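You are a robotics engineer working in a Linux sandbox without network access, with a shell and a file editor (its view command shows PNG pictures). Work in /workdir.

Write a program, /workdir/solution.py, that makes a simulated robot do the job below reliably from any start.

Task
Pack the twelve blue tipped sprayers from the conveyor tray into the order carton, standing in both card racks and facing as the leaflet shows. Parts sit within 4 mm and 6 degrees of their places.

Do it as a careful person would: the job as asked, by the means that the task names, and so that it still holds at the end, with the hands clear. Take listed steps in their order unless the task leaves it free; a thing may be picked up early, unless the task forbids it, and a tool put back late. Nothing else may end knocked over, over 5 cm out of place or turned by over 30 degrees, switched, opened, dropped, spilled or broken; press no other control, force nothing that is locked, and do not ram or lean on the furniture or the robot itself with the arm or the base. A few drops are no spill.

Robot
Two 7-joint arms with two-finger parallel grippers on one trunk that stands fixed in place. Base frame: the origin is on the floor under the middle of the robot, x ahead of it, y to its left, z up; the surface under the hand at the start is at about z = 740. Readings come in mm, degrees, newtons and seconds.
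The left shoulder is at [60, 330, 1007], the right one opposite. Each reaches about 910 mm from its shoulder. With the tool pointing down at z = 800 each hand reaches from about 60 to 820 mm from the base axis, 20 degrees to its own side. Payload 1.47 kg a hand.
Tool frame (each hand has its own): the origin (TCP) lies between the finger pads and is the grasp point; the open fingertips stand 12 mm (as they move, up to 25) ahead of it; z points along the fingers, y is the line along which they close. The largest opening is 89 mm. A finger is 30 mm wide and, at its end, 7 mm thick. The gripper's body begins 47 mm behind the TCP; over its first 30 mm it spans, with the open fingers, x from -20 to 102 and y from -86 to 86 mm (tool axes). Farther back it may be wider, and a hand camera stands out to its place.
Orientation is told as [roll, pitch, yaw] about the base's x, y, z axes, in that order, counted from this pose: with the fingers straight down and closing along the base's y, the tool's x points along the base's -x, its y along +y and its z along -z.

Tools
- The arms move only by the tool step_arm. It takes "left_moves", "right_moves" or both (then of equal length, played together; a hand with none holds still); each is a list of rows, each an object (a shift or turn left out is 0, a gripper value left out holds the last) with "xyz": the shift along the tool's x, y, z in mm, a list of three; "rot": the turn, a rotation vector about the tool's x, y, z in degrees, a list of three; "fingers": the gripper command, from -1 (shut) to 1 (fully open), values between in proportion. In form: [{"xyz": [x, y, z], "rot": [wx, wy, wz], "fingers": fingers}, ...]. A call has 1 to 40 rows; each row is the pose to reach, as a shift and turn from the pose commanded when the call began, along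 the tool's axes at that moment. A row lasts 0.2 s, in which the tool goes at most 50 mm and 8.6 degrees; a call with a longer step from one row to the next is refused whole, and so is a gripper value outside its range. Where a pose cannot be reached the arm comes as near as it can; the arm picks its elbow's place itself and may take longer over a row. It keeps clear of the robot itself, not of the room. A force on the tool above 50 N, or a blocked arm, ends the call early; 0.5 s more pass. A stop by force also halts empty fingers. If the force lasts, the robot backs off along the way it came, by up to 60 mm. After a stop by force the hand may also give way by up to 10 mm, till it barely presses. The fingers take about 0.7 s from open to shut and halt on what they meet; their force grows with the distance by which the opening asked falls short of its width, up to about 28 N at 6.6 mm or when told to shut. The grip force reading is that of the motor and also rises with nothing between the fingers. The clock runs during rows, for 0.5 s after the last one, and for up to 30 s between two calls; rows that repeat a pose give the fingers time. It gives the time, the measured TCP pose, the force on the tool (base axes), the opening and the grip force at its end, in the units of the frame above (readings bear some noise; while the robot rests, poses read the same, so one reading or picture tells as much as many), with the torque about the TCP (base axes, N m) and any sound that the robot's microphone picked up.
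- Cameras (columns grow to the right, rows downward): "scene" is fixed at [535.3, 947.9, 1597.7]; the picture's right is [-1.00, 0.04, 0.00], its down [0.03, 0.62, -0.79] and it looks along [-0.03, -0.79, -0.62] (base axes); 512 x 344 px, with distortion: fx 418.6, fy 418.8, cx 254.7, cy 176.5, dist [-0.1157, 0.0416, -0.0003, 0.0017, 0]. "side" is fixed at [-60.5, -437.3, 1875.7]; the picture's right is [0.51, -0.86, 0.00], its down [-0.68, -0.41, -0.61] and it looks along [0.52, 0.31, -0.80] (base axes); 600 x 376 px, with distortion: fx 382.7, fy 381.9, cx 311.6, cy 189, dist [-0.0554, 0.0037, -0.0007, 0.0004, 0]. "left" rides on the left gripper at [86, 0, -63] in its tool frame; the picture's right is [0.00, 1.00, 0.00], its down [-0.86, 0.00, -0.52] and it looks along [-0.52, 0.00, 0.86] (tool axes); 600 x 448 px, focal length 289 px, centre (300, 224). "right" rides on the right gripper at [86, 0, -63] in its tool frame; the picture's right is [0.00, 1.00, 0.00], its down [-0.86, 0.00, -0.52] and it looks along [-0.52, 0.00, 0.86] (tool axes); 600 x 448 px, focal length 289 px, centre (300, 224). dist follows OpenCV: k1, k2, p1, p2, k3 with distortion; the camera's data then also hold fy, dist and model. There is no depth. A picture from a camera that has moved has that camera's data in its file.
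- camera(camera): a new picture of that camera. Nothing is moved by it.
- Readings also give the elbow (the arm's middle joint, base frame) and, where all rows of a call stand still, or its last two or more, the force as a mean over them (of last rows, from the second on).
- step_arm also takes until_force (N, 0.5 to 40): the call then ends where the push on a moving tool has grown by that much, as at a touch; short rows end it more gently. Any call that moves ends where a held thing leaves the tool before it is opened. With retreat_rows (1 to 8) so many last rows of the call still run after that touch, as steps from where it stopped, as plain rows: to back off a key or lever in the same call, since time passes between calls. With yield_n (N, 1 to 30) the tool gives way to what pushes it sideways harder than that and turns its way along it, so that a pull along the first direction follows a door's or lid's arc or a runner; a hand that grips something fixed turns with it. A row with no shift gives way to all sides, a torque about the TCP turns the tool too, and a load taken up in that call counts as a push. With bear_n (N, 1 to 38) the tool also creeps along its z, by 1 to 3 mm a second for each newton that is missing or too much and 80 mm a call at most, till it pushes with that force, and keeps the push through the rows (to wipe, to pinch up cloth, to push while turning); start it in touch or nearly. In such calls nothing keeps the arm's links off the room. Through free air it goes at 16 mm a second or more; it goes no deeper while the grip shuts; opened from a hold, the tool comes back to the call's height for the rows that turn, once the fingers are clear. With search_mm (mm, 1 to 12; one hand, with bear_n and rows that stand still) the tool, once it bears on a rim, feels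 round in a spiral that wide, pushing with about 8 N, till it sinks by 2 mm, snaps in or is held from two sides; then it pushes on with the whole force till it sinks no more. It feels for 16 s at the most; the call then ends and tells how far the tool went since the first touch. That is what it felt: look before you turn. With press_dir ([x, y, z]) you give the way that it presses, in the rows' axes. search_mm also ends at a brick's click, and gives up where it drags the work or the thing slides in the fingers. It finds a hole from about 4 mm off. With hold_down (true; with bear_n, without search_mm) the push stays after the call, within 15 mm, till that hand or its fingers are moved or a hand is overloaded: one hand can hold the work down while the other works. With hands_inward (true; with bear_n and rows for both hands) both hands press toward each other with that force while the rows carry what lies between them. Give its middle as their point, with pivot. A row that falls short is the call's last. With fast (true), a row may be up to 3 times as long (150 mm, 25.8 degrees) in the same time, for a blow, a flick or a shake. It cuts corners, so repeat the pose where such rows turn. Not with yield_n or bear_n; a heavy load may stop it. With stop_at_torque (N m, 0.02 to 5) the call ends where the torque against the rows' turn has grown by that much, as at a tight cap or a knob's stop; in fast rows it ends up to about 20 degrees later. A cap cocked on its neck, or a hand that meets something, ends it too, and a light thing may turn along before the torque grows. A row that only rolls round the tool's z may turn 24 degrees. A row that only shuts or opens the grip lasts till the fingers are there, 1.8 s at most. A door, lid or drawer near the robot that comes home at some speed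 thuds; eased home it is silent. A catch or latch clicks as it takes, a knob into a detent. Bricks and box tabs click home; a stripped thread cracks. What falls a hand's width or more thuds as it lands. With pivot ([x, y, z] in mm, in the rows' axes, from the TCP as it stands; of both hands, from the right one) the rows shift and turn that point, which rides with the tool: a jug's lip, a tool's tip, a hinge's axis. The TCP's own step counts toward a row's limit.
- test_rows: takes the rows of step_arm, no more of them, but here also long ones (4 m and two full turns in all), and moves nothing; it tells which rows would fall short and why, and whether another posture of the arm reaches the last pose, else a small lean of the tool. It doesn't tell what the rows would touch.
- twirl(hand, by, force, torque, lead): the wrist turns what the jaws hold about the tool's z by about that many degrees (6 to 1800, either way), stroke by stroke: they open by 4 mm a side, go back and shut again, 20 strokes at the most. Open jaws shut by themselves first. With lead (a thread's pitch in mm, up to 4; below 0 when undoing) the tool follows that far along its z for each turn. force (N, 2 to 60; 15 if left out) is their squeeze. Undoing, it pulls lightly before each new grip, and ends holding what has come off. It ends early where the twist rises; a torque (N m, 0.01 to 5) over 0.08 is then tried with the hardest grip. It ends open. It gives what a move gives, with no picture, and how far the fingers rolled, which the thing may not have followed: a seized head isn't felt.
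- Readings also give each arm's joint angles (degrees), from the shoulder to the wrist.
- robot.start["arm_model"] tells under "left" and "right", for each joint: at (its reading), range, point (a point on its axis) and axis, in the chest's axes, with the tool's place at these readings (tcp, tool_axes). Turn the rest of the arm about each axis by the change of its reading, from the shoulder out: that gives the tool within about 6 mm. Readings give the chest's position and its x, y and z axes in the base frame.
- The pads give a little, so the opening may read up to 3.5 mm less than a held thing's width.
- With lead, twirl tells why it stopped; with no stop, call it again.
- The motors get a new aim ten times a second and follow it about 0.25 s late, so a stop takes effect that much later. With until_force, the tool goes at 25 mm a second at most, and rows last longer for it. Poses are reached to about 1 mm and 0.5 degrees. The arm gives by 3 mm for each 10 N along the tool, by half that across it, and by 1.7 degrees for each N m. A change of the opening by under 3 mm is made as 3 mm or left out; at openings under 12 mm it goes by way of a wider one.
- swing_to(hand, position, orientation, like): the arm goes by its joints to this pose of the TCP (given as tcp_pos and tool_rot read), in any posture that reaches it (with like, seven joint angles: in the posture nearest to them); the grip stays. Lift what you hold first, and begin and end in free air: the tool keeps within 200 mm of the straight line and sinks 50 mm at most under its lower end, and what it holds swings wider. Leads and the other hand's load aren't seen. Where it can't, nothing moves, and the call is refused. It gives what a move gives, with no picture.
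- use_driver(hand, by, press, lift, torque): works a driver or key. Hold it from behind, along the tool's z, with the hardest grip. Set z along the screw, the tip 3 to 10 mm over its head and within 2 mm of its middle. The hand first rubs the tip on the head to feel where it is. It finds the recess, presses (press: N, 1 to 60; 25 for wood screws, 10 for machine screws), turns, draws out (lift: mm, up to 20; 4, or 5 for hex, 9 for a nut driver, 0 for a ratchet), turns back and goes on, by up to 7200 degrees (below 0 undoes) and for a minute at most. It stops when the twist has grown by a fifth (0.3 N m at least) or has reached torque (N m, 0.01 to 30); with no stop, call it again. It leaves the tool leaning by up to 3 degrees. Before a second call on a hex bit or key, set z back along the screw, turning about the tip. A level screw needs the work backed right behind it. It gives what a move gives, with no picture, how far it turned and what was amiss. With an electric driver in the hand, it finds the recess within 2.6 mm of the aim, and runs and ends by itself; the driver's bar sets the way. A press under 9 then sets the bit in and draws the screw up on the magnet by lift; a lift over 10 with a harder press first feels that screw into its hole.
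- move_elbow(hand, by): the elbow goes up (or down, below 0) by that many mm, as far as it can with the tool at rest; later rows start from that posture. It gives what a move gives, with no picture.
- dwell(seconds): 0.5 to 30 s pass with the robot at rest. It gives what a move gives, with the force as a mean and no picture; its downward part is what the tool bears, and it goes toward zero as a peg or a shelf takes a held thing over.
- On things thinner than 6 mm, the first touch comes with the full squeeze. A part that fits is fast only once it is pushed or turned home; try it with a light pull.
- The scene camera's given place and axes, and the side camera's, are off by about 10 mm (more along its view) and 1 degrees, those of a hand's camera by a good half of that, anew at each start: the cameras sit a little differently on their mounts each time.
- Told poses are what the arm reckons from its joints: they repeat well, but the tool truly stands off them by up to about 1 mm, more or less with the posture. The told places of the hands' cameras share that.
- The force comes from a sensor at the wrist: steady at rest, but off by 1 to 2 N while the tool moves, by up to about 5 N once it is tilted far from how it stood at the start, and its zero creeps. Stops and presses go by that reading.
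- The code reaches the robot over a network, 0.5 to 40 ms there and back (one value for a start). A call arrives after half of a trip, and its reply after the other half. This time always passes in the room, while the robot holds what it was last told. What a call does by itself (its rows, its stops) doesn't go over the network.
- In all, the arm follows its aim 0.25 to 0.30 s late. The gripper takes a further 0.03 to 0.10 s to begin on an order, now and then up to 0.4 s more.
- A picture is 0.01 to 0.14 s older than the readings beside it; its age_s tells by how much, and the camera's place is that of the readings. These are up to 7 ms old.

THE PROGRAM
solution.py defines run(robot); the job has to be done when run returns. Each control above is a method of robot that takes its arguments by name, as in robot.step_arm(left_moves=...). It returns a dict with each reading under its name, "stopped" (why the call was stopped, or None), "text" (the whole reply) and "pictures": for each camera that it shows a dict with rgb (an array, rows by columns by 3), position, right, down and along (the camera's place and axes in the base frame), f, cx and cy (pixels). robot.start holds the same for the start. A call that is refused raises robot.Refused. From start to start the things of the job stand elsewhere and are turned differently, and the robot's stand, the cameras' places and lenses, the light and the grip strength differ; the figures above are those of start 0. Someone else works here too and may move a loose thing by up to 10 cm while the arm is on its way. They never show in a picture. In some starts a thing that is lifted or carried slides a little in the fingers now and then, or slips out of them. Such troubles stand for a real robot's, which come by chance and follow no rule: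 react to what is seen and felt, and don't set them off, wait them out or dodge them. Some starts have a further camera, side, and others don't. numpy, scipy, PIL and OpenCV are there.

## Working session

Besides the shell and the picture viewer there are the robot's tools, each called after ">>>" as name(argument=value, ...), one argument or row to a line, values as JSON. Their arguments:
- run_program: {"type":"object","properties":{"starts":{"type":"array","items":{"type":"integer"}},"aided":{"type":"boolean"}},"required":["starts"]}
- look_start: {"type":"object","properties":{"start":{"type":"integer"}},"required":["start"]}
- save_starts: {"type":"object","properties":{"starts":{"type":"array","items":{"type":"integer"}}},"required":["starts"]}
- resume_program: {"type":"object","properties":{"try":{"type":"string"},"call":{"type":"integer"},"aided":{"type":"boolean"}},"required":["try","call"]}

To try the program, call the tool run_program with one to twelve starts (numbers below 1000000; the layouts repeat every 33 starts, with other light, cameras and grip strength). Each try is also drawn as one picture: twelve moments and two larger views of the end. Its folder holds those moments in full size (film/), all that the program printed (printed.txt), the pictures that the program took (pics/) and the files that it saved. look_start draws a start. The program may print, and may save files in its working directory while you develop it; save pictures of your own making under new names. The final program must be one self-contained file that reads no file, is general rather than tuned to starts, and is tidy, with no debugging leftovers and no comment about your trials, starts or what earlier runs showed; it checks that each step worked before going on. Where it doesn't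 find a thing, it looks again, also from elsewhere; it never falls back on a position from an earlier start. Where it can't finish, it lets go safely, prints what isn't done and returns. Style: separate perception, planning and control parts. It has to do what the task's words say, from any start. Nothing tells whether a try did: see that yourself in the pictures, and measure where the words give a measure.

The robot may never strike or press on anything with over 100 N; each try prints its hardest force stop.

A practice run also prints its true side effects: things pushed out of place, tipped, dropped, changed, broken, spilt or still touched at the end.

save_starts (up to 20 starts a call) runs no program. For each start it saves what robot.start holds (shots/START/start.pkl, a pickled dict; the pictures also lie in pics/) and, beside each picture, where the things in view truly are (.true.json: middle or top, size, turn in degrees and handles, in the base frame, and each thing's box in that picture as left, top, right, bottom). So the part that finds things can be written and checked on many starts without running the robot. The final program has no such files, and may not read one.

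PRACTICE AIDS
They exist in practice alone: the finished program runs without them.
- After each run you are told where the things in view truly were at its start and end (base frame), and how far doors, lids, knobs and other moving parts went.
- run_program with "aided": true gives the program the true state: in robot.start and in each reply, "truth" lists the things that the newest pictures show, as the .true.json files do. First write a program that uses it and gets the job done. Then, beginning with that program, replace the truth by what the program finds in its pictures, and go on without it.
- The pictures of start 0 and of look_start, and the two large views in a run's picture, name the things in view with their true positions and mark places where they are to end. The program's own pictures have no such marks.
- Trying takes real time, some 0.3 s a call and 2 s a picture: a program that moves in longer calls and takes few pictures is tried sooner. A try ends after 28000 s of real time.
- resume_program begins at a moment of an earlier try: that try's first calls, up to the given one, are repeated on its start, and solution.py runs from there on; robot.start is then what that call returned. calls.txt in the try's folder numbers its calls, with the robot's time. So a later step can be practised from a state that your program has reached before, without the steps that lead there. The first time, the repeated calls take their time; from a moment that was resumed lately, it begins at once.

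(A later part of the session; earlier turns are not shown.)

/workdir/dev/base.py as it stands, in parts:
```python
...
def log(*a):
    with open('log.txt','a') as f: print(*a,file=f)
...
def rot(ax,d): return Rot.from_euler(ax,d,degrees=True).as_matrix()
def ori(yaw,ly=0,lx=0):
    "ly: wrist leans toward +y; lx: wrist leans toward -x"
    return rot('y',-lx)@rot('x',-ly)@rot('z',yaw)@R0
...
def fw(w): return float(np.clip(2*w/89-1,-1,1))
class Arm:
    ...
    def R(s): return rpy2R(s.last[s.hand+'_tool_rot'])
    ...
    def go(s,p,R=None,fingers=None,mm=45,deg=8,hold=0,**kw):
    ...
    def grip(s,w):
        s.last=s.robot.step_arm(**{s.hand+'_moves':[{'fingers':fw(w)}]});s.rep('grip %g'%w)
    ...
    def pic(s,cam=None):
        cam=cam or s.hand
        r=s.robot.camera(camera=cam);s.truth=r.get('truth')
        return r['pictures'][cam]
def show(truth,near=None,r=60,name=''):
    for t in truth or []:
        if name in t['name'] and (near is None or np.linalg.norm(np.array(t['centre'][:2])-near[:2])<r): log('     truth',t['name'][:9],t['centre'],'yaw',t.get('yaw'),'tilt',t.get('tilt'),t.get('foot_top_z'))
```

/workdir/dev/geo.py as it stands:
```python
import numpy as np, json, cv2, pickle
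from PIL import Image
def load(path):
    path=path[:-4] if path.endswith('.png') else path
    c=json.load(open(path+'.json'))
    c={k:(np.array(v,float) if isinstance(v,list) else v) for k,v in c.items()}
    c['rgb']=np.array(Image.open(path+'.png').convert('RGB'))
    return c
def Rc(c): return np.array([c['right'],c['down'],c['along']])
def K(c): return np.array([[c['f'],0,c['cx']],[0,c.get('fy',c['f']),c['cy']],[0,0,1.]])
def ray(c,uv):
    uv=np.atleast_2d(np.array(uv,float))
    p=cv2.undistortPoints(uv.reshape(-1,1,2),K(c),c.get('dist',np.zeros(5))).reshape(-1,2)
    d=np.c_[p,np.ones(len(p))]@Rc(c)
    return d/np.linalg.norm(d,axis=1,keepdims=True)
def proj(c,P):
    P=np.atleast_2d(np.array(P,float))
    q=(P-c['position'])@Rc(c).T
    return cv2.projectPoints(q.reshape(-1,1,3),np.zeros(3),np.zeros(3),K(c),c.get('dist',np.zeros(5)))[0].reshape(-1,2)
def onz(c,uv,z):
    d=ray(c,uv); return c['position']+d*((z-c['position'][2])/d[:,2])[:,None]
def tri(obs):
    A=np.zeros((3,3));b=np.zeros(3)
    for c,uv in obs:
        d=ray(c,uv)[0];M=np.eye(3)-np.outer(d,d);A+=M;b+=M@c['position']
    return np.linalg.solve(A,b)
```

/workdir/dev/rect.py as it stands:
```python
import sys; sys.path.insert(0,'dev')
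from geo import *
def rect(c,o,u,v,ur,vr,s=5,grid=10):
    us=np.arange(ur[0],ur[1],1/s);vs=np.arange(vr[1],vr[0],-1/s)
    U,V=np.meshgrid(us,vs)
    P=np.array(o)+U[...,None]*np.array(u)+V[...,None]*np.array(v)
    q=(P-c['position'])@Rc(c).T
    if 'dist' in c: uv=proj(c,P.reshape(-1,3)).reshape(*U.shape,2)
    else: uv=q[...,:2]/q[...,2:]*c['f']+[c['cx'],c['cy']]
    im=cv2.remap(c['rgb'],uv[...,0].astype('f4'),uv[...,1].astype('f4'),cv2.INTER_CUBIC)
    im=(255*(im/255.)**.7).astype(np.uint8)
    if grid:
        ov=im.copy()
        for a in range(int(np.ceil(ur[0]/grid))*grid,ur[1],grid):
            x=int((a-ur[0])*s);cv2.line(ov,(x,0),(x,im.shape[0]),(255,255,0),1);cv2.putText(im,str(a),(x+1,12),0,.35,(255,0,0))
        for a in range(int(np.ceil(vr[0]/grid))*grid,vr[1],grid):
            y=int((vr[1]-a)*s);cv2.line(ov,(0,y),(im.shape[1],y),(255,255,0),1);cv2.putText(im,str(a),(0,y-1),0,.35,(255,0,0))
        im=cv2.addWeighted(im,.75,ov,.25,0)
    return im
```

View /tmp/m1.png

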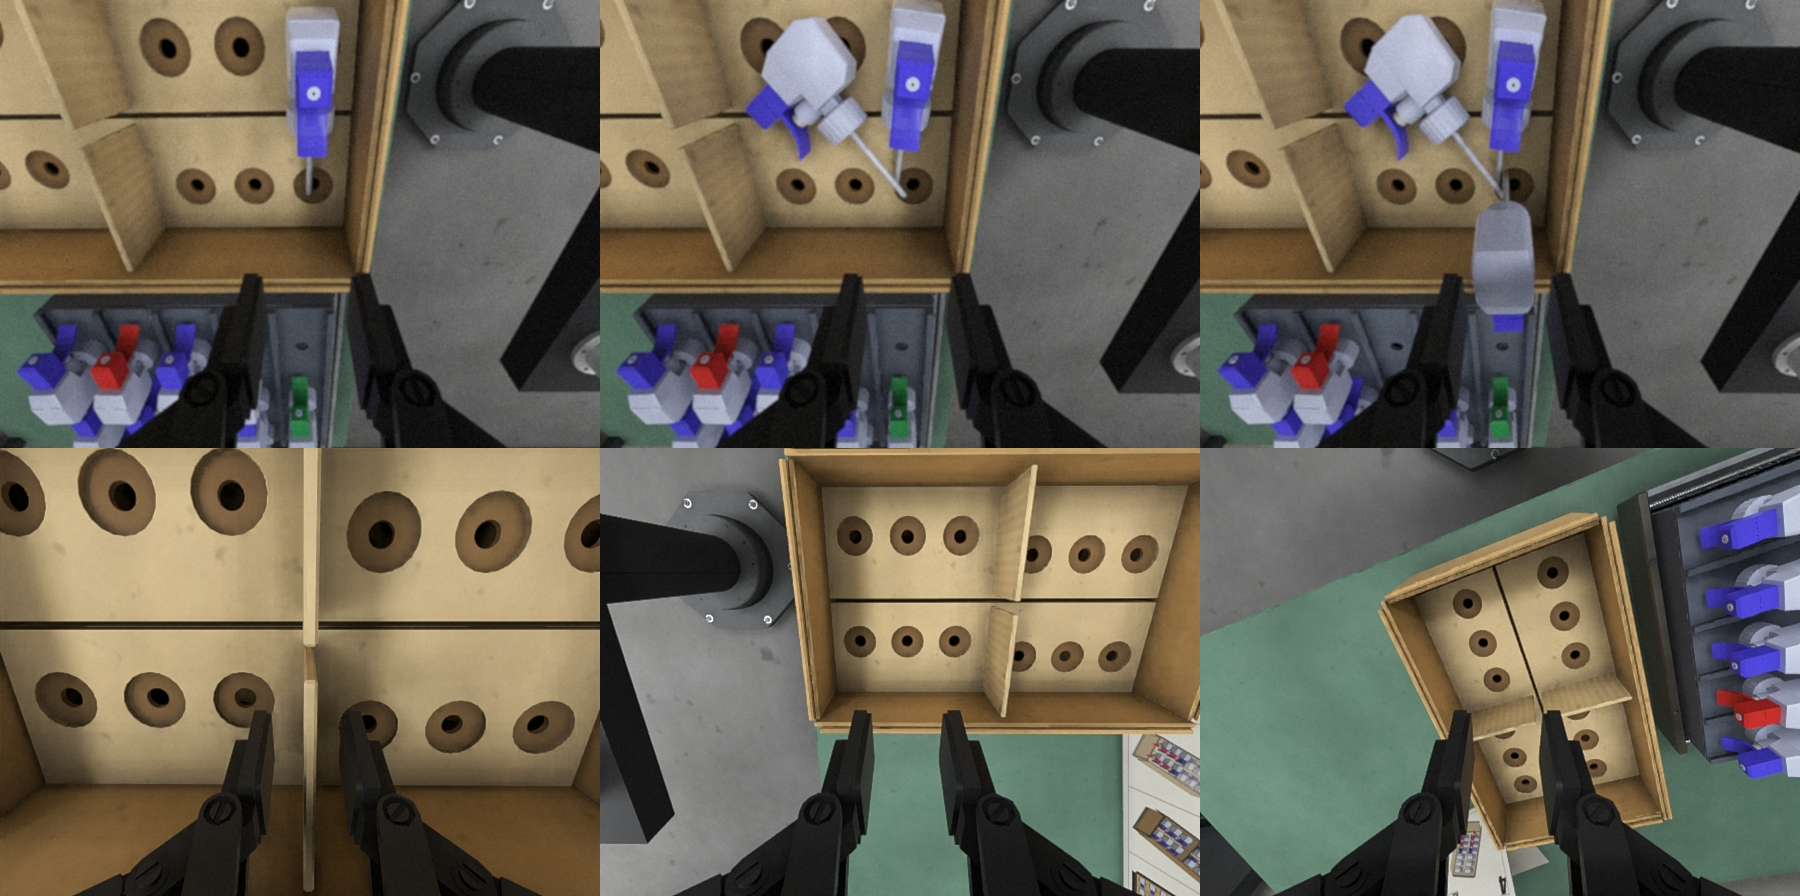

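```bash
cd /workdir; ls runs/004*/pics/*_right.png | xargs -n1 basename | tr '\n' ' '; python3 -c "
import sys,glob; sys.path.insert(0,'dev')
from rect import *
fs=sorted(glob.glob('runs/004*/pics/*_right.png'))
c=load(fs[-3]);print(c['position'],c['along'])
a=rect(c,(685,-50,826),(1,0,0),(0,1,0),(-170,170),(-105,105),5)
Image.fromarray(a).save('/tmp/m1.png')
Image.fromarray(c['rgb'][0:320]).resize((1800,960),Image.BICUBIC).point(lambda v:min(255,int(255*(v/255)**.6))).save('/tmp/m2.png')
"
```

```text
000_right.png 003_right.png 006_right.png 009_right.png 013_right.png 016_right.png 023_right.png 026_right.png 030_right.png 032_right.png 034_right.png 038_right.png 042_right.png 045_right.png 050_right.png 054_right.png 057_right.png 060_right.png [684.6 -30.4 952.8] [-3.000e-04 -3.255e-01 -9.455e-01]
```

View /tmp/m1.png

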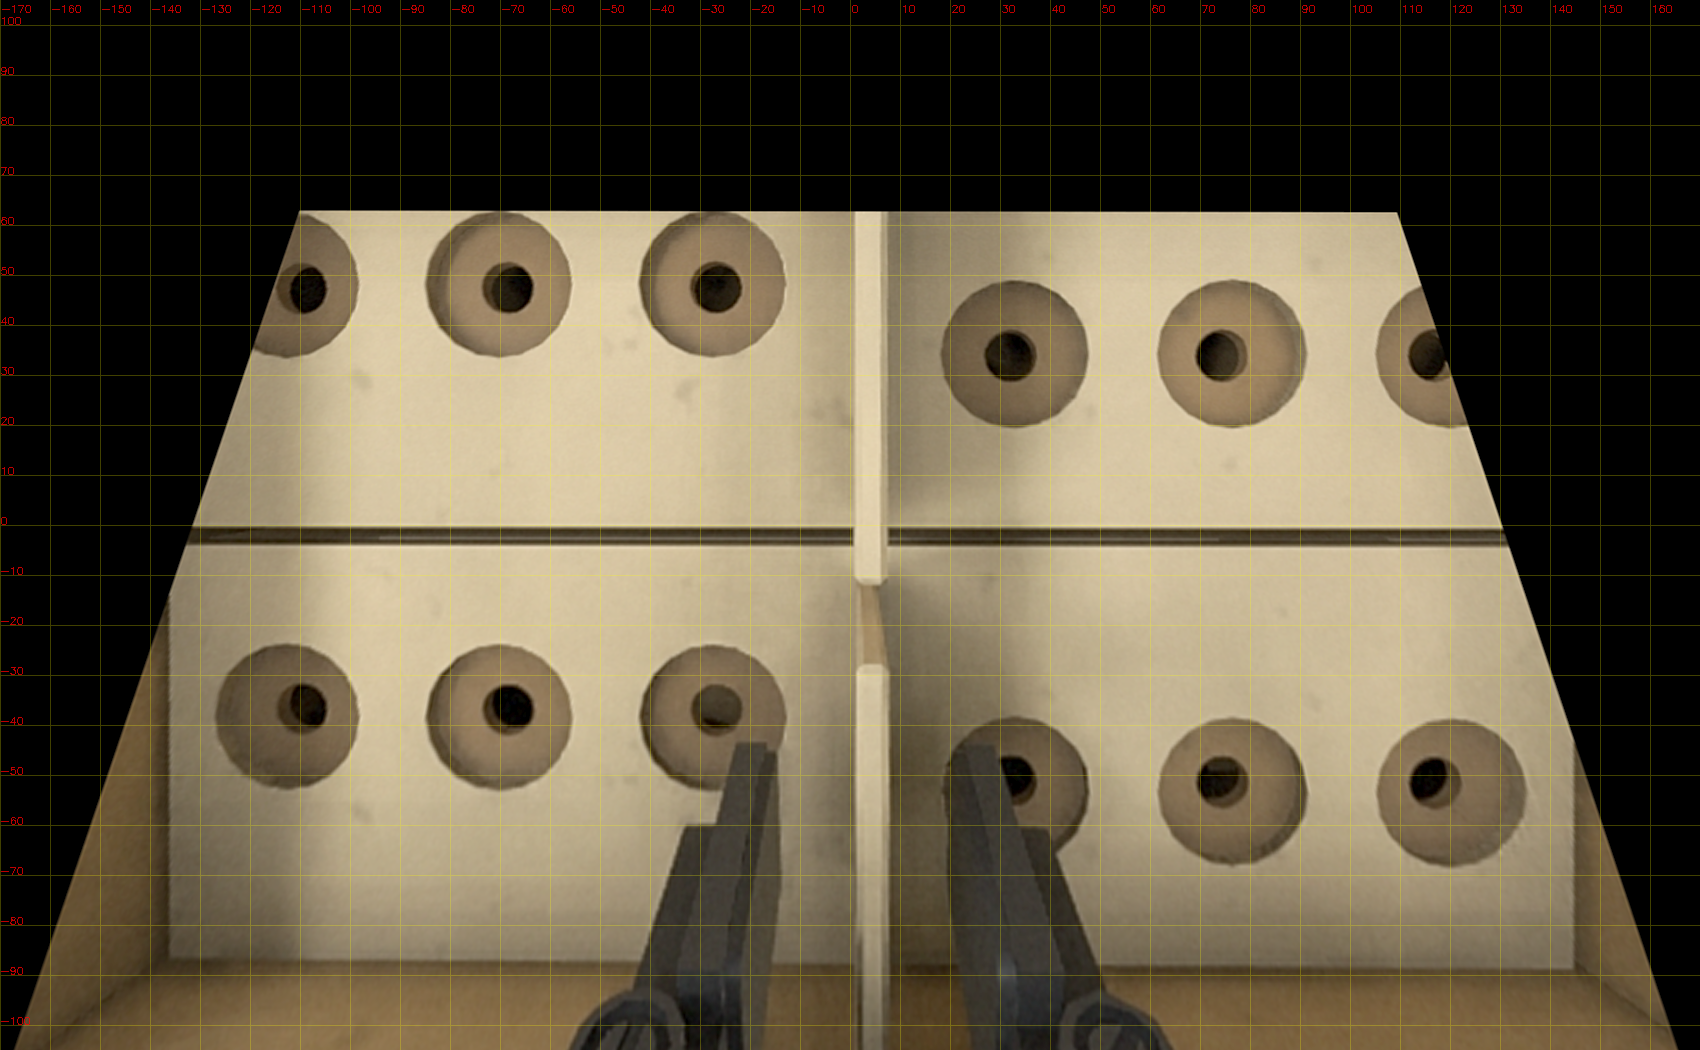

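```bash
cd /workdir; cat > dev/ba.py <<'E'
import sys,glob; sys.path.insert(0,'dev')
from geo import *
from scipy.optimize import least_squares
from scipy.spatial.transform import Rotation as Rot
from scipy.ndimage import map_coordinates, gaussian_filter
np.set_printoptions(precision=2,suppress=True,linewidth=150)
fs=sorted(glob.glob('runs/004*/pics/*_right.png'))
use={'003':0,'006':0,'009':0,'050':1,'054':1,'057':1,'060':1}
cams=[(load(f),use[f.split('/')[-1][:3]]) for f in fs if f.split('/')[-1][:3] in use and f.split('/')[-1][:3]!='050']
def pr(c,m,P):
    q=(P-c['position'])@Rc(c).T
    q=(q-m[:3])@Rot.from_rotvec(m[3:],degrees=True).as_matrix()
    return q[...,:2]/q[...,2:]*c['f']+[c['cx'],c['cy']]
# params: mount6, racks 4x3, dims: x1,x2,x3,yoff,r,zdeck, r2,depth
x0=np.r_[np.zeros(6),698,-289,-1,716,-444,-6,685,-2,0,685,-101,0,33,80,128,8,16.5,812,5.8,4,0,0]
th=np.linspace(0,2*np.pi,32,endpoint=False)
def pts(x,grp,inner,dr=0):
    d=x[18:];out=[]
    for k in (2*grp,2*grp+1):
        cx,cy,a=x[6+3*k:9+3*k];a=np.radians(a);R=np.array([[np.cos(a),-np.sin(a)],[np.sin(a),np.cos(a)]])
        for s in (1,-1):
            for hx in d[:3]:
                r=(d[6] if inner else d[4])+dr
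                p=np.c_[s*hx+r*np.cos(th),-s*d[3]+r*np.sin(th)]@R.T+[cx,cy]
                out.append(np.c_[p,np.full(len(th),d[5]+6*grp-(d[7] if inner else 0))])
    return np.concatenate(out)
x=x0.copy()
for it,w in enumerate([12,10,8,6,4,3,2,2,2]):
    obs=[]
    for c,g in cams:
      G=gaussian_filter(np.log(c['rgb'].astype(float).mean(2)+10),.7)
      for inner in ([0] if it<5 else [0,1]):
        u=pr(c,x[:6]+np.r_[0,0,0,0,0,0],pts(x,g,inner));n=pr(c,x[:6],pts(x,g,inner,.5))-u
        t=np.roll(u.reshape(-1,32,2),1,1)-np.roll(u.reshape(-1,32,2),-1,1);t=t.reshape(-1,2);nn=np.c_[t[:,1],-t[:,0]];nn/=np.linalg.norm(nn,axis=1,keepdims=True);n=nn*np.sign((nn*n).sum(1))[:,None]
        s=np.arange(-w-1,w+1.01,.25);S=u[:,None]+s[None,:,None]*n[:,None]
        v=map_coordinates(G,[S[...,1]-.5,S[...,0]-.5],order=3,cval=np.nan,prefilter=False);gr=v[:,4:]-v[:,:-4];gr=np.nan_to_num(gr,nan=-9)
        k=gr.argmax(1);ok=(gr.max(1)>.05)&(k>0)&(k<gr.shape[1]-1)&(gr.min(1)>-8)
        k=np.clip(k,1,gr.shape[1]-2);i=np.arange(len(k));a,b,cc=gr[i,k-1],gr[i,k],gr[i,k+1]
        off=s[2:-2][k]+.25*.5*(a-cc)/(a-2*b+cc-1e-9)
        obs.append((c,g,inner,ok,u+off[:,None]*n,n))
    def res(x):
        r=[((pr(c,x[:6],pts(x,g,inner))-e)*n).sum(1)[ok]*(.3 if inner else 1) for c,g,inner,ok,e,n in obs]
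        return np.concatenate(r+[(x-x0)/np.r_[[5]*3,[.6]*3,[3,3,2]*4,[2]*4,.5,5,1,2,1,1]*(3 if it<4 else .3)])
    s=least_squares(res,x,loss='cauchy',f_scale=max(.3,w/6),x_scale='jac');x=s.x
    print(w,len(s.fun),np.median(abs(s.fun)).round(3),x)
E
python3 dev/ba.py | tail -4
```

```text
2 3665 0.144 [   3.83  -29.39   79.24    0.01   -0.51   -0.06  702.94 -291.36   -1.33  721.05 -447.06   -6.32  690.82   -4.12   -0.1   690.87 -102.24   -0.11
   34.05   82.58  131.09    7.99   16.4   719.52    5.57    3.95    0.      0.  ]
2 3663 0.144 [   3.83  -29.41   79.29    0.01   -0.51   -0.06  702.94 -291.36   -1.33  721.05 -447.06   -6.32  690.82   -4.12   -0.1   690.87 -102.24   -0.11
   34.05   82.58  131.09    7.99   16.4   719.47    5.57    3.95    0.      0.  ]
```

```bash
cd /workdir; cat dev/base.py > solution.py; cat >> solution.py <<'E'
def run(robot):
    l=Arm(robot,'left');r=Arm(robot,'right')
    for p,R in [((600,-100,1020),ori(-90)),((620,-60,1000),ori(-90,-30)),((600,-60,1000),ori(-180)),((620,-60,1000),ori(-180,0,25)),((600,-60,1000),ori(-270)),((640,-60,960),ori(-270,-15,15)),((600,-100,1020),ori(-180)),((450,-350,1100),ori(-90))]:
        r.go(p,R,fingers=1,hold=1);r.pic()
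    l.go([450,400,1080],ori(-90))
    for p,R in [((580,50,1020),ori(-90)),((620,-20,1000),ori(-90,15,15)),((600,0,1000),ori(-180)),((620,-20,1000),ori(-180,0,25)),((580,0,1000),ori(-270)),((640,-40,980),ori(-270,30)),((580,50,1020),ori(-180)),((450,400,1080),ori(-270))]:
        l.go(p,R,fingers=1,hold=1);l.pic()
E
```

```text
(no output)
```

>>> resume_program(
  try="004_start14",
  call=51,
)

```text
start 14: the program ran to its end; ended at 109 s after 33 calls; force stops 0; side effects: none; picture: runs/006_start14/film.png
truly, at the start (base frame, mm): card rack middle [698.0, -289.0, 809.0], turned -91.0 degrees; blue tipped short sprayer middle [564.0, 339.0, 850.0], turned -94.0 degrees; blue tipped short sprayer middle [620.0, 339.0, 850.0], turned -87.0 degrees; blue tipped short sprayer middle [730.0, 339.0, 850.0], turned -91.0 degrees; blue tipped short sprayer middle [785.0, 339.0, 850.0], turned -93.0 degrees; blue tipped short sprayer middle [620.0, 252.0, 850.0], turned -88.0 degrees; blue tipped short sprayer middle [675.0, 252.0, 850.0], turned -90.0 degrees; card rack middle [716.0, -444.0, 809.0], turned -96.0 degrees; blue tipped short sprayer middle [730.0, 252.0, 850.0], turned -92.0 degrees; blue tipped short sprayer middle [784.0, 252.0, 850.0], turned -94.0 degrees; blue tipped short sprayer middle [565.0, 165.0, 850.0], turned -87.0 degrees; blue tipped short sprayer middle [620.0, 165.0, 850.0], turned -89.0 degrees; blue tipped short sprayer middle [675.0, 165.0, 850.0], turned -91.0 degrees; blue tipped short sprayer middle [786.0, 165.0, 850.0], turned -86.0 degrees; order carton near flap middle [512.0, -50.0, 837.0], turned to 172.0 degrees (shut -90.0, open 172.0); order carton right flap middle [685.0, -160.0, 842.0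], turned to 172.0 degrees (shut -90.0, open 172.0)
truly, at the end (base frame, mm): card rack middle [685.0, -2.0, 815.0], turned -90.0 degrees; blue tipped short sprayer middle [564.0, 339.0, 850.0], turned -94.0 degrees; blue tipped short sprayer middle [620.0, 339.0, 850.0], turned -87.0 degrees; blue tipped short sprayer middle [730.0, 339.0, 850.0], turned -91.0 degrees; blue tipped short sprayer middle [785.0, 339.0, 850.0], turned -93.0 degrees; blue tipped short sprayer middle [620.0, 252.0, 850.0], turned -88.0 degrees; blue tipped short sprayer middle [675.0, 252.0, 850.0], turned -90.0 degrees; card rack middle [685.0, -101.0, 815.0], turned -90.0 degrees; blue tipped short sprayer middle [730.0, 252.0, 850.0], turned -92.0 degrees; blue tipped short sprayer middle [784.0, 252.0, 850.0], turned -94.0 degrees; blue tipped short sprayer middle [565.0, 165.0, 850.0], turned -87.0 degrees; blue tipped short sprayer middle [620.0, 165.0, 850.0], turned -89.0 degrees; blue tipped short sprayer middle [675.0, 165.0, 850.0], turned -91.0 degrees; blue tipped short sprayer middle [786.0, 165.0, 850.0], turned -86.0 degrees; green tipped short sprayer middle [566.0, 252.0, 850.0], turned -86.0 degrees; red tipped short sprayer middle [675.0, 339.0, 850.0], turned -89.0 degrees
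truly, parts that move: order carton near flap turns from -90 (shut) to 172 (open) degrees: 172 at the start, 172 to 172 on the way, 172 at the end; order carton right flap turns from -90 (shut) to 172 (open) degrees: 172 at the start, 172 to 172 on the way, 172 at the end; order carton left flap turns from -90 (shut) to 172 (open) degrees: 172 at the start, 172 to 172 on the way, 172 at the end
```

```bash
cd /workdir; grep -c reach runs/006*/log.txt; python3 - <<'E'
s=open('dev/ba.py').read()
a=s.index("fs=sorted");b=s.index("def pr(")
s=s[:a]+"fs=sorted(glob.glob('runs/006*/pics/*_%s.png'%sys.argv[1]))\ncams=[(load(f),1) for f in fs[-8:-1]]\n"+s[b:]
s=s.replace("33,80,128,8,16.5,812","34,82.5,131,8,16.5,812")
s=s.replace("return np.concatenate(r+[","r=np.concatenate(r);fsn=max(.3,w/6);r=np.sign(r)*np.sqrt(np.log1p((r/fsn)**2))*fsn\n        return np.concatenate([r]+[").replace(",loss='cauchy',f_scale=max(.3,w/6)","")
open('dev/ba.py','w').write(s)
E
python3 dev/ba.py right| tail -2;python3 dev/ba.py left| tail -2
```

```text
0
2 4577 0.091 [  -1.48    0.19  -10.89    0.05   -0.61    0.01  698.   -289.     -1.    716.   -444.     -6.    685.07   -2.65   -0.23  684.87 -100.81   -0.19
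   34.03   82.51  130.99    8.     16.37  814.4     5.24    4.59    0.      0.  ]
2 4295 0.12 [  -1.33   -4.05   -2.76   -0.57   -0.59    0.32  698.   -289.     -1.    716.   -444.     -6.    684.06   -2.17    0.02  684.26 -100.06    0.06
   33.86   82.26  130.66    8.     16.06  814.66    4.59    4.58    0.      0.  ]
```

```bash
cd /workdir
cat dev/base.py > solution.py; cat >> solution.py <<'E'
GAM=25
def G(psi,lx=0): return rot('y',-lx)@rot('z',psi-90)@ori(-90,-GAM)
def tcp(o,psi,lx=0,up=0): return np.array(o,float)+rot('y',-lx)@rot('z',psi)@[-7,0,57+up]
def run(robot):
    l=Arm(robot,'left');r=Arm(robot,'right')
    l.go([450,400,1080],ori(-90),fingers=fw(42));l.go([450,400,1080],ori(-180));l.go([450,400,1080],G(-90))
    relay=np.array([554,5.6,810.])
    for (x,y),(hx,hy),lx,err in [((565,173),(816,-10.5),20,0),((620,173),(816,-108.6),12,1.5),((675,173),(767.5,-10.5),8,-2.5),((620,260),(767.5,-108.6),0,0)]:
        o=(x,y,850)
        l.go(tcp(o,-90,0,70),G(-90),fingers=fw(42))
        l.go(tcp(o,-90),mm=20);l.grip(0)
        l.go(tcp(o,-90,0,70),mm=20);l.go(tcp(o,-90,0,135)-[40,0,0]);l.pic();show(l.truth,l.p,40,'spray')
        l.go(tcp(relay,0,0,165),G(0))
        l.go(tcp(relay+[0,err,0],0,0,75),hold=1);l.go(tcp(relay+[0,err,0],0,0,-6),mm=10,until_force=3);l.pic();show(l.truth,relay,30,'spray')
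        l.grip(36);l.go(tcp(relay,0,0,90));l.pic();show(l.truth,relay,30,'spray')
        l.go([450,400,1080],G(-90))
        r.go([450,-150,1050],G(0),fingers=fw(40))
        r.go(tcp(relay,0,0,70));r.go(tcp(relay,0),mm=15);r.grip(0)
        r.go(tcp(relay,0,0,70),mm=20);r.go(tcp(relay,0,0,150));r.pic();show(r.truth,relay,30,'spray')
        H=np.array([hx,hy,810.])
        r.go([690,hy,1025],G(90,lx))
        r.go(tcp(H,90,lx,80),hold=1);r.pic();show(r.truth,r.p,60,'spray')
        r.go(tcp(H,90,lx,-3),mm=10,until_force=2);r.pic();show(r.truth,H,30,'spray')
        r.grip(36);r.pic();show(r.truth,H,30,'spray')
        for k in range(3 if lx else 0):
            r.go(r.cp+[60*np.sin(np.radians(lx))/3,0,0],mm=3);r.pic();show(r.truth,H,30,'spray')
        r.go(r.cp+[-3,-12,35],mm=10);r.go(r.cp+[-60,-20,70]);r.pic();show(r.truth,H,30,'spray')
        r.go([450,-250,1080],G(30))
E
```

```text
(no output)
```

>>> resume_program(
  try="004_start14",
  call=51,
  aided=true,
)

```text
start 14: the program ran to its end; ended at 252 s after 149 calls; force stops 0; side effects: none; picture: runs/007_start14/film.png
truly, at the start (base frame, mm): card rack middle [698.0, -289.0, 809.0], turned -91.0 degrees; blue tipped short sprayer middle [564.0, 339.0, 850.0], turned -94.0 degrees; blue tipped short sprayer middle [620.0, 339.0, 850.0], turned -87.0 degrees; blue tipped short sprayer middle [730.0, 339.0, 850.0], turned -91.0 degrees; blue tipped short sprayer middle [785.0, 339.0, 850.0], turned -93.0 degrees; blue tipped short sprayer middle [620.0, 252.0, 850.0], turned -88.0 degrees; blue tipped short sprayer middle [675.0, 252.0, 850.0], turned -90.0 degrees; card rack middle [716.0, -444.0, 809.0], turned -96.0 degrees; blue tipped short sprayer middle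 [730.0, 252.0, 850.0], turned -92.0 degrees; blue tipped short sprayer middle [784.0, 252.0, 850.0], turned -94.0 degrees; blue tipped short sprayer middle [565.0, 165.0, 850.0], turned -87.0 degrees; blue tipped short sprayer middle [620.0, 165.0, 850.0], turned -89.0 degrees; blue tipped short sprayer middle [675.0, 165.0, 850.0], turned -91.0 degrees; blue tipped short sprayer middle [786.0, 165.0, 850.0], turned -86.0 degrees; order carton near flap middle [512.0, -50.0, 837.0], turned to 172.0 degrees (shut -90.0, open 172.0); order carton right flap middle [685.0, -160.0, 842.0], turned to 172.0 degrees (shut -90.0, open 172.0)
truly, at the end (base frame, mm): card rack middle [682.0, -2.0, 815.0], turned -90.0 degrees; blue tipped short sprayer middle [564.0, 339.0, 850.0], turned -94.0 degrees; blue tipped short sprayer middle [620.0, 339.0, 850.0], turned -87.0 degrees; blue tipped short sprayer middle [730.0, 339.0, 850.0], turned -91.0 degrees; blue tipped short sprayer middle [785.0, 339.0, 850.0], turned -93.0 degrees; blue tipped short sprayer middle [782.0, -72.0, 866.0], turned 155.0 degrees; blue tipped short sprayer middle [675.0, 252.0, 850.0], turned -90.0 degrees; card rack middle [684.0, -98.0, 815.0], turned -90.0 degrees; blue tipped short sprayer middle [730.0, 252.0, 850.0], turned -92.0 degrees; blue tipped short sprayer middle [784.0, 252.0, 850.0], turned -94.0 degrees; blue tipped short sprayer middle [814.0, -2.0, 816.0], turned 90.0 degrees; blue tipped short sprayer middle [816.0, -97.0, 817.0], turned 86.0 degrees; blue tipped short sprayer middle [764.0, -1.0, 816.0], turned 90.0 degrees; blue tipped short sprayer middle [786.0, 165.0, 850.0], turned -86.0 degrees; green tipped short sprayer middle [566.0, 252.0, 850.0], turned -86.0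 degrees; red tipped short sprayer middle [675.0, 339.0, 850.0], turned -89.0 degrees
truly, parts that move: order carton near flap turns from -90 (shut) to 172 (open) degrees: 172 at the start, 172 to 172.1 on the way, 172.1 at the end; order carton right flap turns from -90 (shut) to 172 (open) degrees: 172 at the start, 172 to 172.1 on the way, 172.1 at the end; order carton left flap turns from -90 (shut) to 172 (open) degrees: 172 at the start, 172 to 172.1 on the way, 172.1 at the end; order carton far flap turns from -90 (shut) to 172 (open) degrees: 172 at the start, 172 to 172.1 on the way, 172.1 at the end
```

```bash
cd /workdir; grep -B1 -E 'truth|reach' runs/007*/log.txt | grep -v '^--' | sed 's/stopped in row.*/STOP/; s/ q \[.*\]//' | cut -c1-150
```

```text
l go [ 525.  180. 1042.] -> [524.7, 179.4, 1042.1] F [-0.9, -2.0, -1.0] op 28.1
     truth blue tipp [525.0, 165.0, 983.0] yaw -90.0 tilt 1 [920.0, 1047.0]
l go [547.    5.6 861. ] -> [547.5, 5.4, 915.6] F [-0.3, 0.4, 0.3] op 28.1 STOP
     truth blue tipp [561.0, 5.0, 853.0] yaw 0.0 tilt 2 [789.0, 917.0]
l go [547.    5.6 957. ] -> [546.8, 6.0, 957.0] F [0.1, 0.6, 0.8] op 35.9
     truth blue tipp [561.0, 6.0, 817.0] yaw 0.0 tilt 2 [753.0, 880.0]
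r go [ 547.     5.6 1017. ] -> [545.8, 5.8, 1017.0] F [0.4, -0.3, -0.8] op 28.1
     truth blue tipp [561.0, 6.0, 965.0] yaw 0.0 tilt 2 [901.0, 1029.0]
r go [769.1 -17.5 938.7] -> [767.7, -17.2, 938.0] F [0.0, 0.0, -0.3] op 28.1
     truth blue tipp [785.0, -2.0, 889.0] yaw 89.0 tilt 20 [824.0, 954.0]
r go [797.5 -17.5 860.7] -> [791.0, -16.8, 874.1] F [0.3, -0.2, 0.4] op 28.1 STOP
     truth blue tipp [809.0, -1.0, 825.0] yaw 89.0 tilt 20 [760.0, 890.0]
r grip 36  -> [790.9, -16.8, 874.0] F [0.2, -0.2, 0.1] op 35.9
     truth blue tipp [809.0, -1.0, 824.0] yaw 89.0 tilt 17 [758.0, 890.0]
r go [797.8 -16.8 874.1] -> [798.7, -16.6, 873.8] F [-0.2, -0.4, 0.1] op 35.9
     truth blue tipp [809.0, -1.0, 823.0] yaw 90.0 tilt 10 [757.0, 888.0]
r go [804.7 -16.8 874.1] -> [804.9, -16.5, 874.0] F [0.2, -0.3, 0.0] op 35.9
     truth blue tipp [814.0, -2.0, 818.0] yaw 90.0 tilt 6 [753.0, 882.0]
r go [811.5 -16.8 874.1] -> [811.0, -16.8, 874.7] F [-3.7, -1.6, 1.9] op 35.9
     truth blue tipp [819.0, -2.0, 818.0] yaw 90.0 tilt 5 [754.0, 882.0]
r go [748.5 -48.8 979.1] -> [748.5, -48.8, 978.5] F [0.0, -0.1, 0.0] op 35.6
     truth blue tipp [819.0, -2.0, 816.0] yaw 90.0 tilt 0 [754.0, 879.0]
l go [ 580.  180. 1042.] -> [579.1, 179.8, 1042.2] F [-1.1, -2.0, -0.5] op 28.1
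     truth blue tipp [579.0, 166.0, 986.0] yaw -90.0 tilt 0 [923.0, 1048.0]
l go [547.    7.1 861. ] -> [546.3, 7.0, 913.6] F [-0.1, 0.4, 0.2] op 28.1 STOP
     truth blue tipp [560.0, 7.0, 857.0] yaw 0.0 tilt 1 [794.0, 920.0]
l go [547.    5.6 957. ] -> [546.1, 4.8, 956.4] F [-0.8, 0.5, 0.4] op 35.9
     truth blue tipp [565.0, 7.0, 820.0] yaw 0.0 tilt 3 [756.0, 885.0]
r go [ 547.     5.6 1017. ] -> [546.6, 4.6, 1016.9] F [0.0, 0.1, -0.5] op 28.1
     truth blue tipp [565.0, 5.0, 970.0] yaw 1.0 tilt 3 [905.0, 1035.0]
r go [ 787.5 -115.6  944. ] -> [788.0, -115.9, 943.9] F [-0.1, -0.1, -0.1] op 28.1
     truth blue tipp [798.0, -97.0, 895.0] yaw 91.0 tilt 12 [829.0, 961.0]
r go [ 804.8 -115.6  862.8] -> [791.5, -115.0, 925.4] F [0.2, 0.0, -0.2] op 28.1 STOP
     truth blue tipp [802.0, -97.0, 877.0] yaw 91.0 tilt 12 [811.0, 942.0]
r grip 36  -> [792.4, -115.5, 925.7] F [-0.1, -0.3, 0.0] op 35.9
     truth blue tipp [816.0, -99.0, 817.0] yaw 88.0 tilt 2 [753.0, 881.0]
r go [ 795.7 -115.   925.4] -> [795.8, -115.7, 926.5] F [-0.2, 0.1, 0.3] op 35.9
     truth blue tipp [816.0, -99.0, 816.0] yaw 88.0 tilt 0 [754.0, 879.0]
r go [ 799.8 -115.   925.4] -> [799.9, -115.8, 926.1] F [-0.1, -0.2, -0.4] op 35.9
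     truth blue tipp [816.0, -99.0, 816.0] yaw 88.0 tilt 0 [754.0, 879.0]
r go [ 804.  -115.   925.4] -> [804.4, -115.7, 925.6] F [-0.4, 0.2, -0.1] op 35.9
     truth blue tipp [816.0, -99.0, 816.0] yaw 88.0 tilt 0 [754.0, 879.0]
r go [ 741.  -147.  1030.4] -> [741.9, -147.3, 1031.0] F [-0.3, -0.4, -0.2] op 35.9
     truth blue tipp [816.0, -99.0, 816.0] yaw 88.0 tilt 0 [754.0, 879.0]
l go [ 635.  180. 1042.] -> [633.6, 180.3, 1039.4] F [-1.2, -1.8, -1.3] op 28.1
     truth blue tipp [634.0, 165.0, 985.0] yaw -89.0 tilt 0 [922.0, 1047.0]
l go [547.    3.1 861. ] -> [545.4, 3.0, 910.3] F [-0.3, 0.7, 0.5] op 28.1 STOP
     truth blue tipp [560.0, 3.0, 856.0] yaw 1.0 tilt 0 [793.0, 918.0]
l go [547.    5.6 957. ] -> [546.7, 4.8, 956.7] F [-0.7, 0.1, 0.3] op 35.9
     truth blue tipp [563.0, 5.0, 816.0] yaw -1.0 tilt 0 [754.0, 879.0]
r go [ 547.     5.6 1017. ] -> [546.7, 4.8, 1017.4] F [0.3, 0.3, -0.5] op 28.1
     truth blue tipp [563.0, 6.0, 966.0] yaw 0.0 tilt 0 [903.0, 1028.0]
r go [748.4 -17.5 945.7] -> [748.9, -16.7, 946.5] F [-0.5, -0.2, -0.4] op 28.1
     truth blue tipp [755.0, 0.0, 895.0] yaw 90.0 tilt 7 [831.0, 959.0]
r go [760.  -17.5 863.5] -> [759.1, -16.6, 873.6] F [0.0, -0.1, 0.2] op 28.1 STOP
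     truth blue tipp [766.0, 0.0, 822.0] yaw 90.0 tilt 7 [758.0, 886.0]
r grip 36  -> [759.1, -16.6, 873.5] F [-0.1, 0.0, -0.3] op 35.9
     truth blue tipp [766.0, 0.0, 821.0] yaw 91.0 tilt 4 [758.0, 885.0]
r go [761.9 -16.6 873.6] -> [761.4, -16.8, 873.5] F [-0.3, -0.1, 0.0] op 35.9
     truth blue tipp [766.0, 0.0, 821.0] yaw 91.0 tilt 1 [758.0, 884.0]
r go [764.7 -16.6 873.6] -> [764.5, -16.9, 873.6] F [-0.1, -0.2, -0.2] op 35.9
     truth blue tipp [766.0, 0.0, 820.0] yaw 91.0 tilt 2 [757.0, 883.0]
r go [767.5 -16.6 873.6] -> [767.0, -16.4, 874.3] F [0.2, -0.1, 0.4] op 35.9
     truth blue tipp [766.0, 0.0, 819.0] yaw 90.0 tilt 4 [756.0, 883.0]
r go [704.5 -48.6 978.6] -> [703.7, -48.9, 976.3] F [0.0, -0.2, -0.6] op 35.9
     truth blue tipp [768.0, 0.0, 816.0] yaw 91.0 tilt 0 [754.0, 879.0]
l go [ 580.  267. 1042.] -> [578.7, 266.4, 1040.8] F [-0.9, -1.7, -1.0] op 28.1
     truth blue tipp [579.0, 252.0, 985.0] yaw -90.0 tilt 0 [923.0, 1048.0]
     truth green tip [566.0, 252.0, 850.0] yaw -86.0 tilt 0 [788.0, 913.0]
l go [547.    5.6 861. ] -> [545.9, 5.5, 911.2] F [0.3, 1.1, 1.2] op 28.1 STOP
     truth blue tipp [560.0, 5.0, 856.0] yaw 0.0 tilt 0 [793.0, 918.0]
l go [547.    5.6 957. ] -> [546.5, 5.1, 957.5] F [-0.3, 0.7, 0.1] op 35.9
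     truth blue tipp [560.0, 5.0, 817.0] yaw -1.0 tilt 8 [750.0, 885.0]
r go [ 547.     5.6 1017. ] -> [547.4, 4.4, 1017.2] F [-0.3, 0.0, -0.2] op 28.1
     truth blue tipp [561.0, 5.0, 968.0] yaw 0.0 tilt 8 [900.0, 1035.0]
r go [ 690.  -108.6 1025. ] -> [690.1, -110.4, 1025.3] F [0.1, -0.3, 0.0] op 28.1
r go [ 767.5 -115.6  947. ] -> [753.8, -116.2, 960.4] F [-0.3, -0.2, -0.4] op 28.1 right hand out of reach, approached as far as the arm can: row 3 (r
     truth blue tipp [754.0, -103.0, 911.0] yaw 89.0 tilt 8 [843.0, 978.0]
r go [ 767.5 -115.6  864. ] -> [759.1, -116.6, 926.4] F [-0.3, -0.2, 0.5] op 28.1 STOP
     truth blue tipp [759.0, -103.0, 877.0] yaw 89.0 tilt 8 [810.0, 944.0]
```

```bash
cd /workdir; cat dev/base.py > solution.py; cat >> solution.py <<'E'
GAM=25
def G(psi,lx=0): return rot('y',-lx)@rot('z',psi-90)@ori(-90,-GAM)
def tcp(o,psi,lx=0,up=0): return np.array(o,float)+rot('y',-lx)@rot('z',psi)@[-7,0,57+up]
def run(robot):
    l=Arm(robot,'left');r=Arm(robot,'right')
    l.go([450,400,1080],ori(-90),fingers=fw(42));l.go([450,400,1080],ori(-180));l.go([450,400,1080],G(-90))
    relay=np.array([602.3,5.6,814.])
    o=(565,173,848)
    l.go(tcp(o,-90,0,70),G(-90),fingers=fw(42))
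    l.go(tcp(o,-90),mm=20,hold=2);l.grip(0);l.pic();show(l.truth,l.p,40,'spray')
    l.go(tcp(o,-90,0,70),mm=20);l.go(tcp(o,-90,0,135)-[40,0,0],hold=2);l.pic();show(l.truth,l.p,40,'spray')
    l.go(tcp(relay,0,0,165),G(0))
    for e in (24,16,13,10,7,5,3.5):
        l.go(tcp(relay+[0,e,0],0,0,68),hold=1);l.go(tcp(relay+[0,e,0],0,0,42),mm=1,until_force=1.5);log('probe',e,l.p-tcp(relay,0))
    l.pic();show(l.truth,l.p,40,'spray')
    for e,h in ((0,-5),(2,-5),(3,-5),(-3,6),(2,15)):
        l.go(tcp(relay,0,0,68),hold=1);l.go(tcp(relay,0,0,20),mm=10,until_force=2);l.go(tcp(relay+[0,e,0],0,0,20));l.go(tcp(relay+[0,e,0],0,0,h),mm=2,until_force=2);log('place',e,l.p-tcp(relay,0));l.pic();show(l.truth,relay,30,'spray')
        l.grip(38);l.go(tcp(relay,0,0,60));l.pic();show(l.truth,relay,30,'spray');show(l.truth,relay,100,'rack')
        l.go(tcp(relay,0),mm=15,hold=1);l.grip(0);l.go(tcp(relay,0,0,68),mm=20)
E
```

```text
(no output)
```

>>> resume_program(
  try="004_start14",
  call=51,
  aided=true,
)

```text
start 14: the program ran to its end; ended at 172 s after 81 calls; force stops 0; side effects: feed sprayer is still touched; picture: runs/008_start14/film.png
truly, at the start (base frame, mm): card rack middle [698.0, -289.0, 809.0], turned -91.0 degrees; blue tipped short sprayer middle [564.0, 339.0, 850.0], turned -94.0 degrees; blue tipped short sprayer middle [620.0, 339.0, 850.0], turned -87.0 degrees; blue tipped short sprayer middle [730.0, 339.0, 850.0], turned -91.0 degrees; blue tipped short sprayer middle [785.0, 339.0, 850.0], turned -93.0 degrees; blue tipped short sprayer middle [620.0, 252.0, 850.0], turned -88.0 degrees; blue tipped short sprayer middle [675.0, 252.0, 850.0], turned -90.0 degrees; card rack middle [716.0, -444.0, 809.0], turned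 -96.0 degrees; blue tipped short sprayer middle [730.0, 252.0, 850.0], turned -92.0 degrees; blue tipped short sprayer middle [784.0, 252.0, 850.0], turned -94.0 degrees; blue tipped short sprayer middle [565.0, 165.0, 850.0], turned -87.0 degrees; blue tipped short sprayer middle [620.0, 165.0, 850.0], turned -89.0 degrees; blue tipped short sprayer middle [675.0, 165.0, 850.0], turned -91.0 degrees; blue tipped short sprayer middle [786.0, 165.0, 850.0], turned -86.0 degrees; order carton near flap middle [512.0, -50.0, 837.0], turned to 172.0 degrees (shut -90.0, open 172.0); order carton right flap middle [685.0, -160.0, 842.0], turned to 172.0 degrees (shut -90.0, open 172.0)
truly, at the end (base frame, mm): card rack middle [685.0, -2.0, 815.0], turned -90.0 degrees; blue tipped short sprayer middle [564.0, 339.0, 850.0], turned -94.0 degrees; blue tipped short sprayer middle [620.0, 339.0, 850.0], turned -87.0 degrees; blue tipped short sprayer middle [730.0, 339.0, 850.0], turned -91.0 degrees; blue tipped short sprayer middle [785.0, 339.0, 850.0], turned -93.0 degrees; blue tipped short sprayer middle [620.0, 252.0, 850.0], turned -88.0 degrees; blue tipped short sprayer middle [675.0, 252.0, 850.0], turned -90.0 degrees; card rack middle [685.0, -100.0, 815.0], turned -90.0 degrees; blue tipped short sprayer middle [730.0, 252.0, 850.0], turned -92.0 degrees; blue tipped short sprayer middle [784.0, 252.0, 850.0], turned -94.0 degrees; blue tipped short sprayer middle [610.0, 5.0, 885.0], turned 0.0 degrees; blue tipped short sprayer middle [620.0, 165.0, 850.0], turned -89.0 degrees; blue tipped short sprayer middle [675.0, 165.0, 850.0], turned -91.0 degrees; blue tipped short sprayer middle [786.0, 165.0, 850.0], turned -86.0 degrees; order carton near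 flap middle [512.0, -49.0, 837.0], turned to 172.0 degrees (shut -90.0, open 172.0); order carton left flap middle [685.0, 60.0, 842.0], turned to 172.1 degrees (shut -90.0, open 172.0)
truly, parts that move: order carton near flap turns from -90 (shut) to 172 (open) degrees: 172 at the start, 172 to 172 on the way, 172 at the end; order carton right flap turns from -90 (shut) to 172 (open) degrees: 172 at the start, 172 to 172.1 on the way, 172.1 at the end; order carton left flap turns from -90 (shut) to 172 (open) degrees: 172 at the start, 172 to 172.1 on the way, 172.1 at the end
```

```bash
cd /workdir; head -12 runs/008*/log.txt | tail -7 | cut -c1-120; grep -E 'truth|reach|probe|place' runs/008*/log.txt | grep -v '^--' | sed 's/stopped in row.*/STOP/; s/ q \[.*\]//' | cut -c1-150
```

```text
l grip 0  -> [565.1, 180.0, 905.1] F [-1.1, -1.8, -0.2] op 28.1 q [18, 13, -11, 115, 34, 54, -103]
     truth blue tipp [565.0, 164.0, 851.0] yaw -90.0 tilt 0 [788.0, 913.0]
l go [565. 180. 975.] -> [565.0, 180.2, 975.3] F [-1.4, -1.6, -0.5] op 28.1 q [18, 8, -11, 109, 30, 63, -98]
l go [ 525.  180. 1040.] -> [525.1, 179.3, 1040.5] F [-1.4, -1.8, -1.0] op 28.1 q [18, -2, -11, 110, 26, 70, -92]
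     truth blue tipp [525.0, 164.0, 986.0] yaw -90.0 tilt 0 [923.0, 1049.0]
l go [ 595.3    5.6 1036. ] -> [595.4, 5.7, 1036.2] F [-1.1, 0.6, 0.6] op 28.1 q [33, 14, 3, 96, -20, 51, 45]
l go [595.3  29.6 939. ] -> [595.1, 30.3, 938.8] F [-0.5, 0.7, 0.7] op 28.1 q [31, 16, 1, 109, -23, 36, 49]
     truth blue tipp [565.0, 164.0, 851.0] yaw -90.0 tilt 0 [788.0, 913.0]
     truth blue tipp [525.0, 164.0, 986.0] yaw -90.0 tilt 0 [923.0, 1049.0]
probe 24 [-0.3 24.3 66. ]
probe 16 [ 0.1 16.  66. ]
probe 13 [ 0.1 12.5 62.2]
probe 10 [-0.4 10.4 62.1]
probe 7 [-0.2  6.8 62.1]
probe 5 [ 0.4  5.3 62.2]
probe 3.5 [-0.3  3.1 41.8]
     truth blue tipp [611.0, 9.0, 858.0] yaw 0.0 tilt 0 [796.0, 921.0]
place 0 [-0.2 -0.5  0.1]
     truth blue tipp [611.0, 5.0, 817.0] yaw 0.0 tilt 0 [754.0, 879.0]
     truth blue tipp [611.0, 5.0, 816.0] yaw 0.0 tilt 0 [754.0, 879.0]
     truth card rack [685.0, -2.0, 815.0] yaw -90.0 tilt 0 [746.0, 884.0]
place 2 [-0.1  2.4  0.2]
     truth blue tipp [611.0, 8.0, 817.0] yaw 0.0 tilt 0 [754.0, 879.0]
     truth blue tipp [611.0, 9.0, 816.0] yaw 0.0 tilt 0 [754.0, 879.0]
     truth card rack [685.0, -1.0, 815.0] yaw -90.0 tilt 0 [746.0, 884.0]
place 3 [0.  3.6 3.6]
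     truth blue tipp [612.0, 9.0, 820.0] yaw 0.0 tilt 1 [758.0, 883.0]
     truth blue tipp [611.0, 8.0, 816.0] yaw 0.0 tilt 0 [754.0, 879.0]
     truth card rack [685.0, -1.0, 815.0] yaw -90.0 tilt 0 [746.0, 884.0]
place -3 [-0.1 -3.3  5.5]
     truth blue tipp [612.0, 2.0, 822.0] yaw 0.0 tilt 0 [760.0, 885.0]
     truth blue tipp [611.0, 6.0, 816.0] yaw -2.0 tilt 0 [754.0, 879.0]
     truth card rack [685.0, -2.0, 815.0] yaw -90.0 tilt 0 [746.0, 884.0]
place 2 [-0.5  1.8 14.9]
     truth blue tipp [611.0, 7.0, 831.0] yaw 0.0 tilt 1 [768.0, 894.0]
     truth blue tipp [611.0, 7.0, 816.0] yaw 1.0 tilt 0 [754.0, 879.0]
     truth card rack [685.0, -2.0, 815.0] yaw -90.0 tilt 0 [746.0, 884.0]
```

```bash
cd /workdir; python3 - <<'E'
s=open('dev/ba.py').read()
s=s.replace("return q[...,:2]/q[...,2:]*c['f']+","return q[...,:2]/q[...,2:]*c['f']*(1+m[-2]/100)+").replace("m[3:],degrees","m[3:6],degrees").replace("x[:6]+np.r_[0,0,0,0,0,0]","x").replace("pr(c,x[:6]","pr(c,x")
s=s.replace(".5,5,1,2,1,1]",".5,5,1,2,float(sys.argv[2]),1]")
s+="\nprint('deck z in carton',x[23]+6)\n"
open('dev/ba2.py','w').write(s)
E
python3 dev/ba2.py right 1| tail -3;python3 dev/ba2.py left 1| tail -3;
```

```text
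2 4578 0.092 [  -1.47    0.13  -11.14    0.04   -0.61    0.02  698.   -289.     -1.    716.   -444.     -6.    685.07   -2.65   -0.23  684.87 -100.82   -0.19
   34.03   82.51  131.      8.     16.37  814.37    5.24    4.6     0.11    0.  ]
deck z in carton 820.3657924246512
2 4294 0.12 [  -1.29   -3.95   -2.27   -0.55   -0.6     0.32  698.   -289.     -1.    716.   -444.     -6.    684.08   -2.17    0.02  684.27 -100.05    0.05
   33.87   82.27  130.68    8.     16.06  814.67    4.59    4.57   -0.2     0.  ]
deck z in carton 820.6668202284585
```

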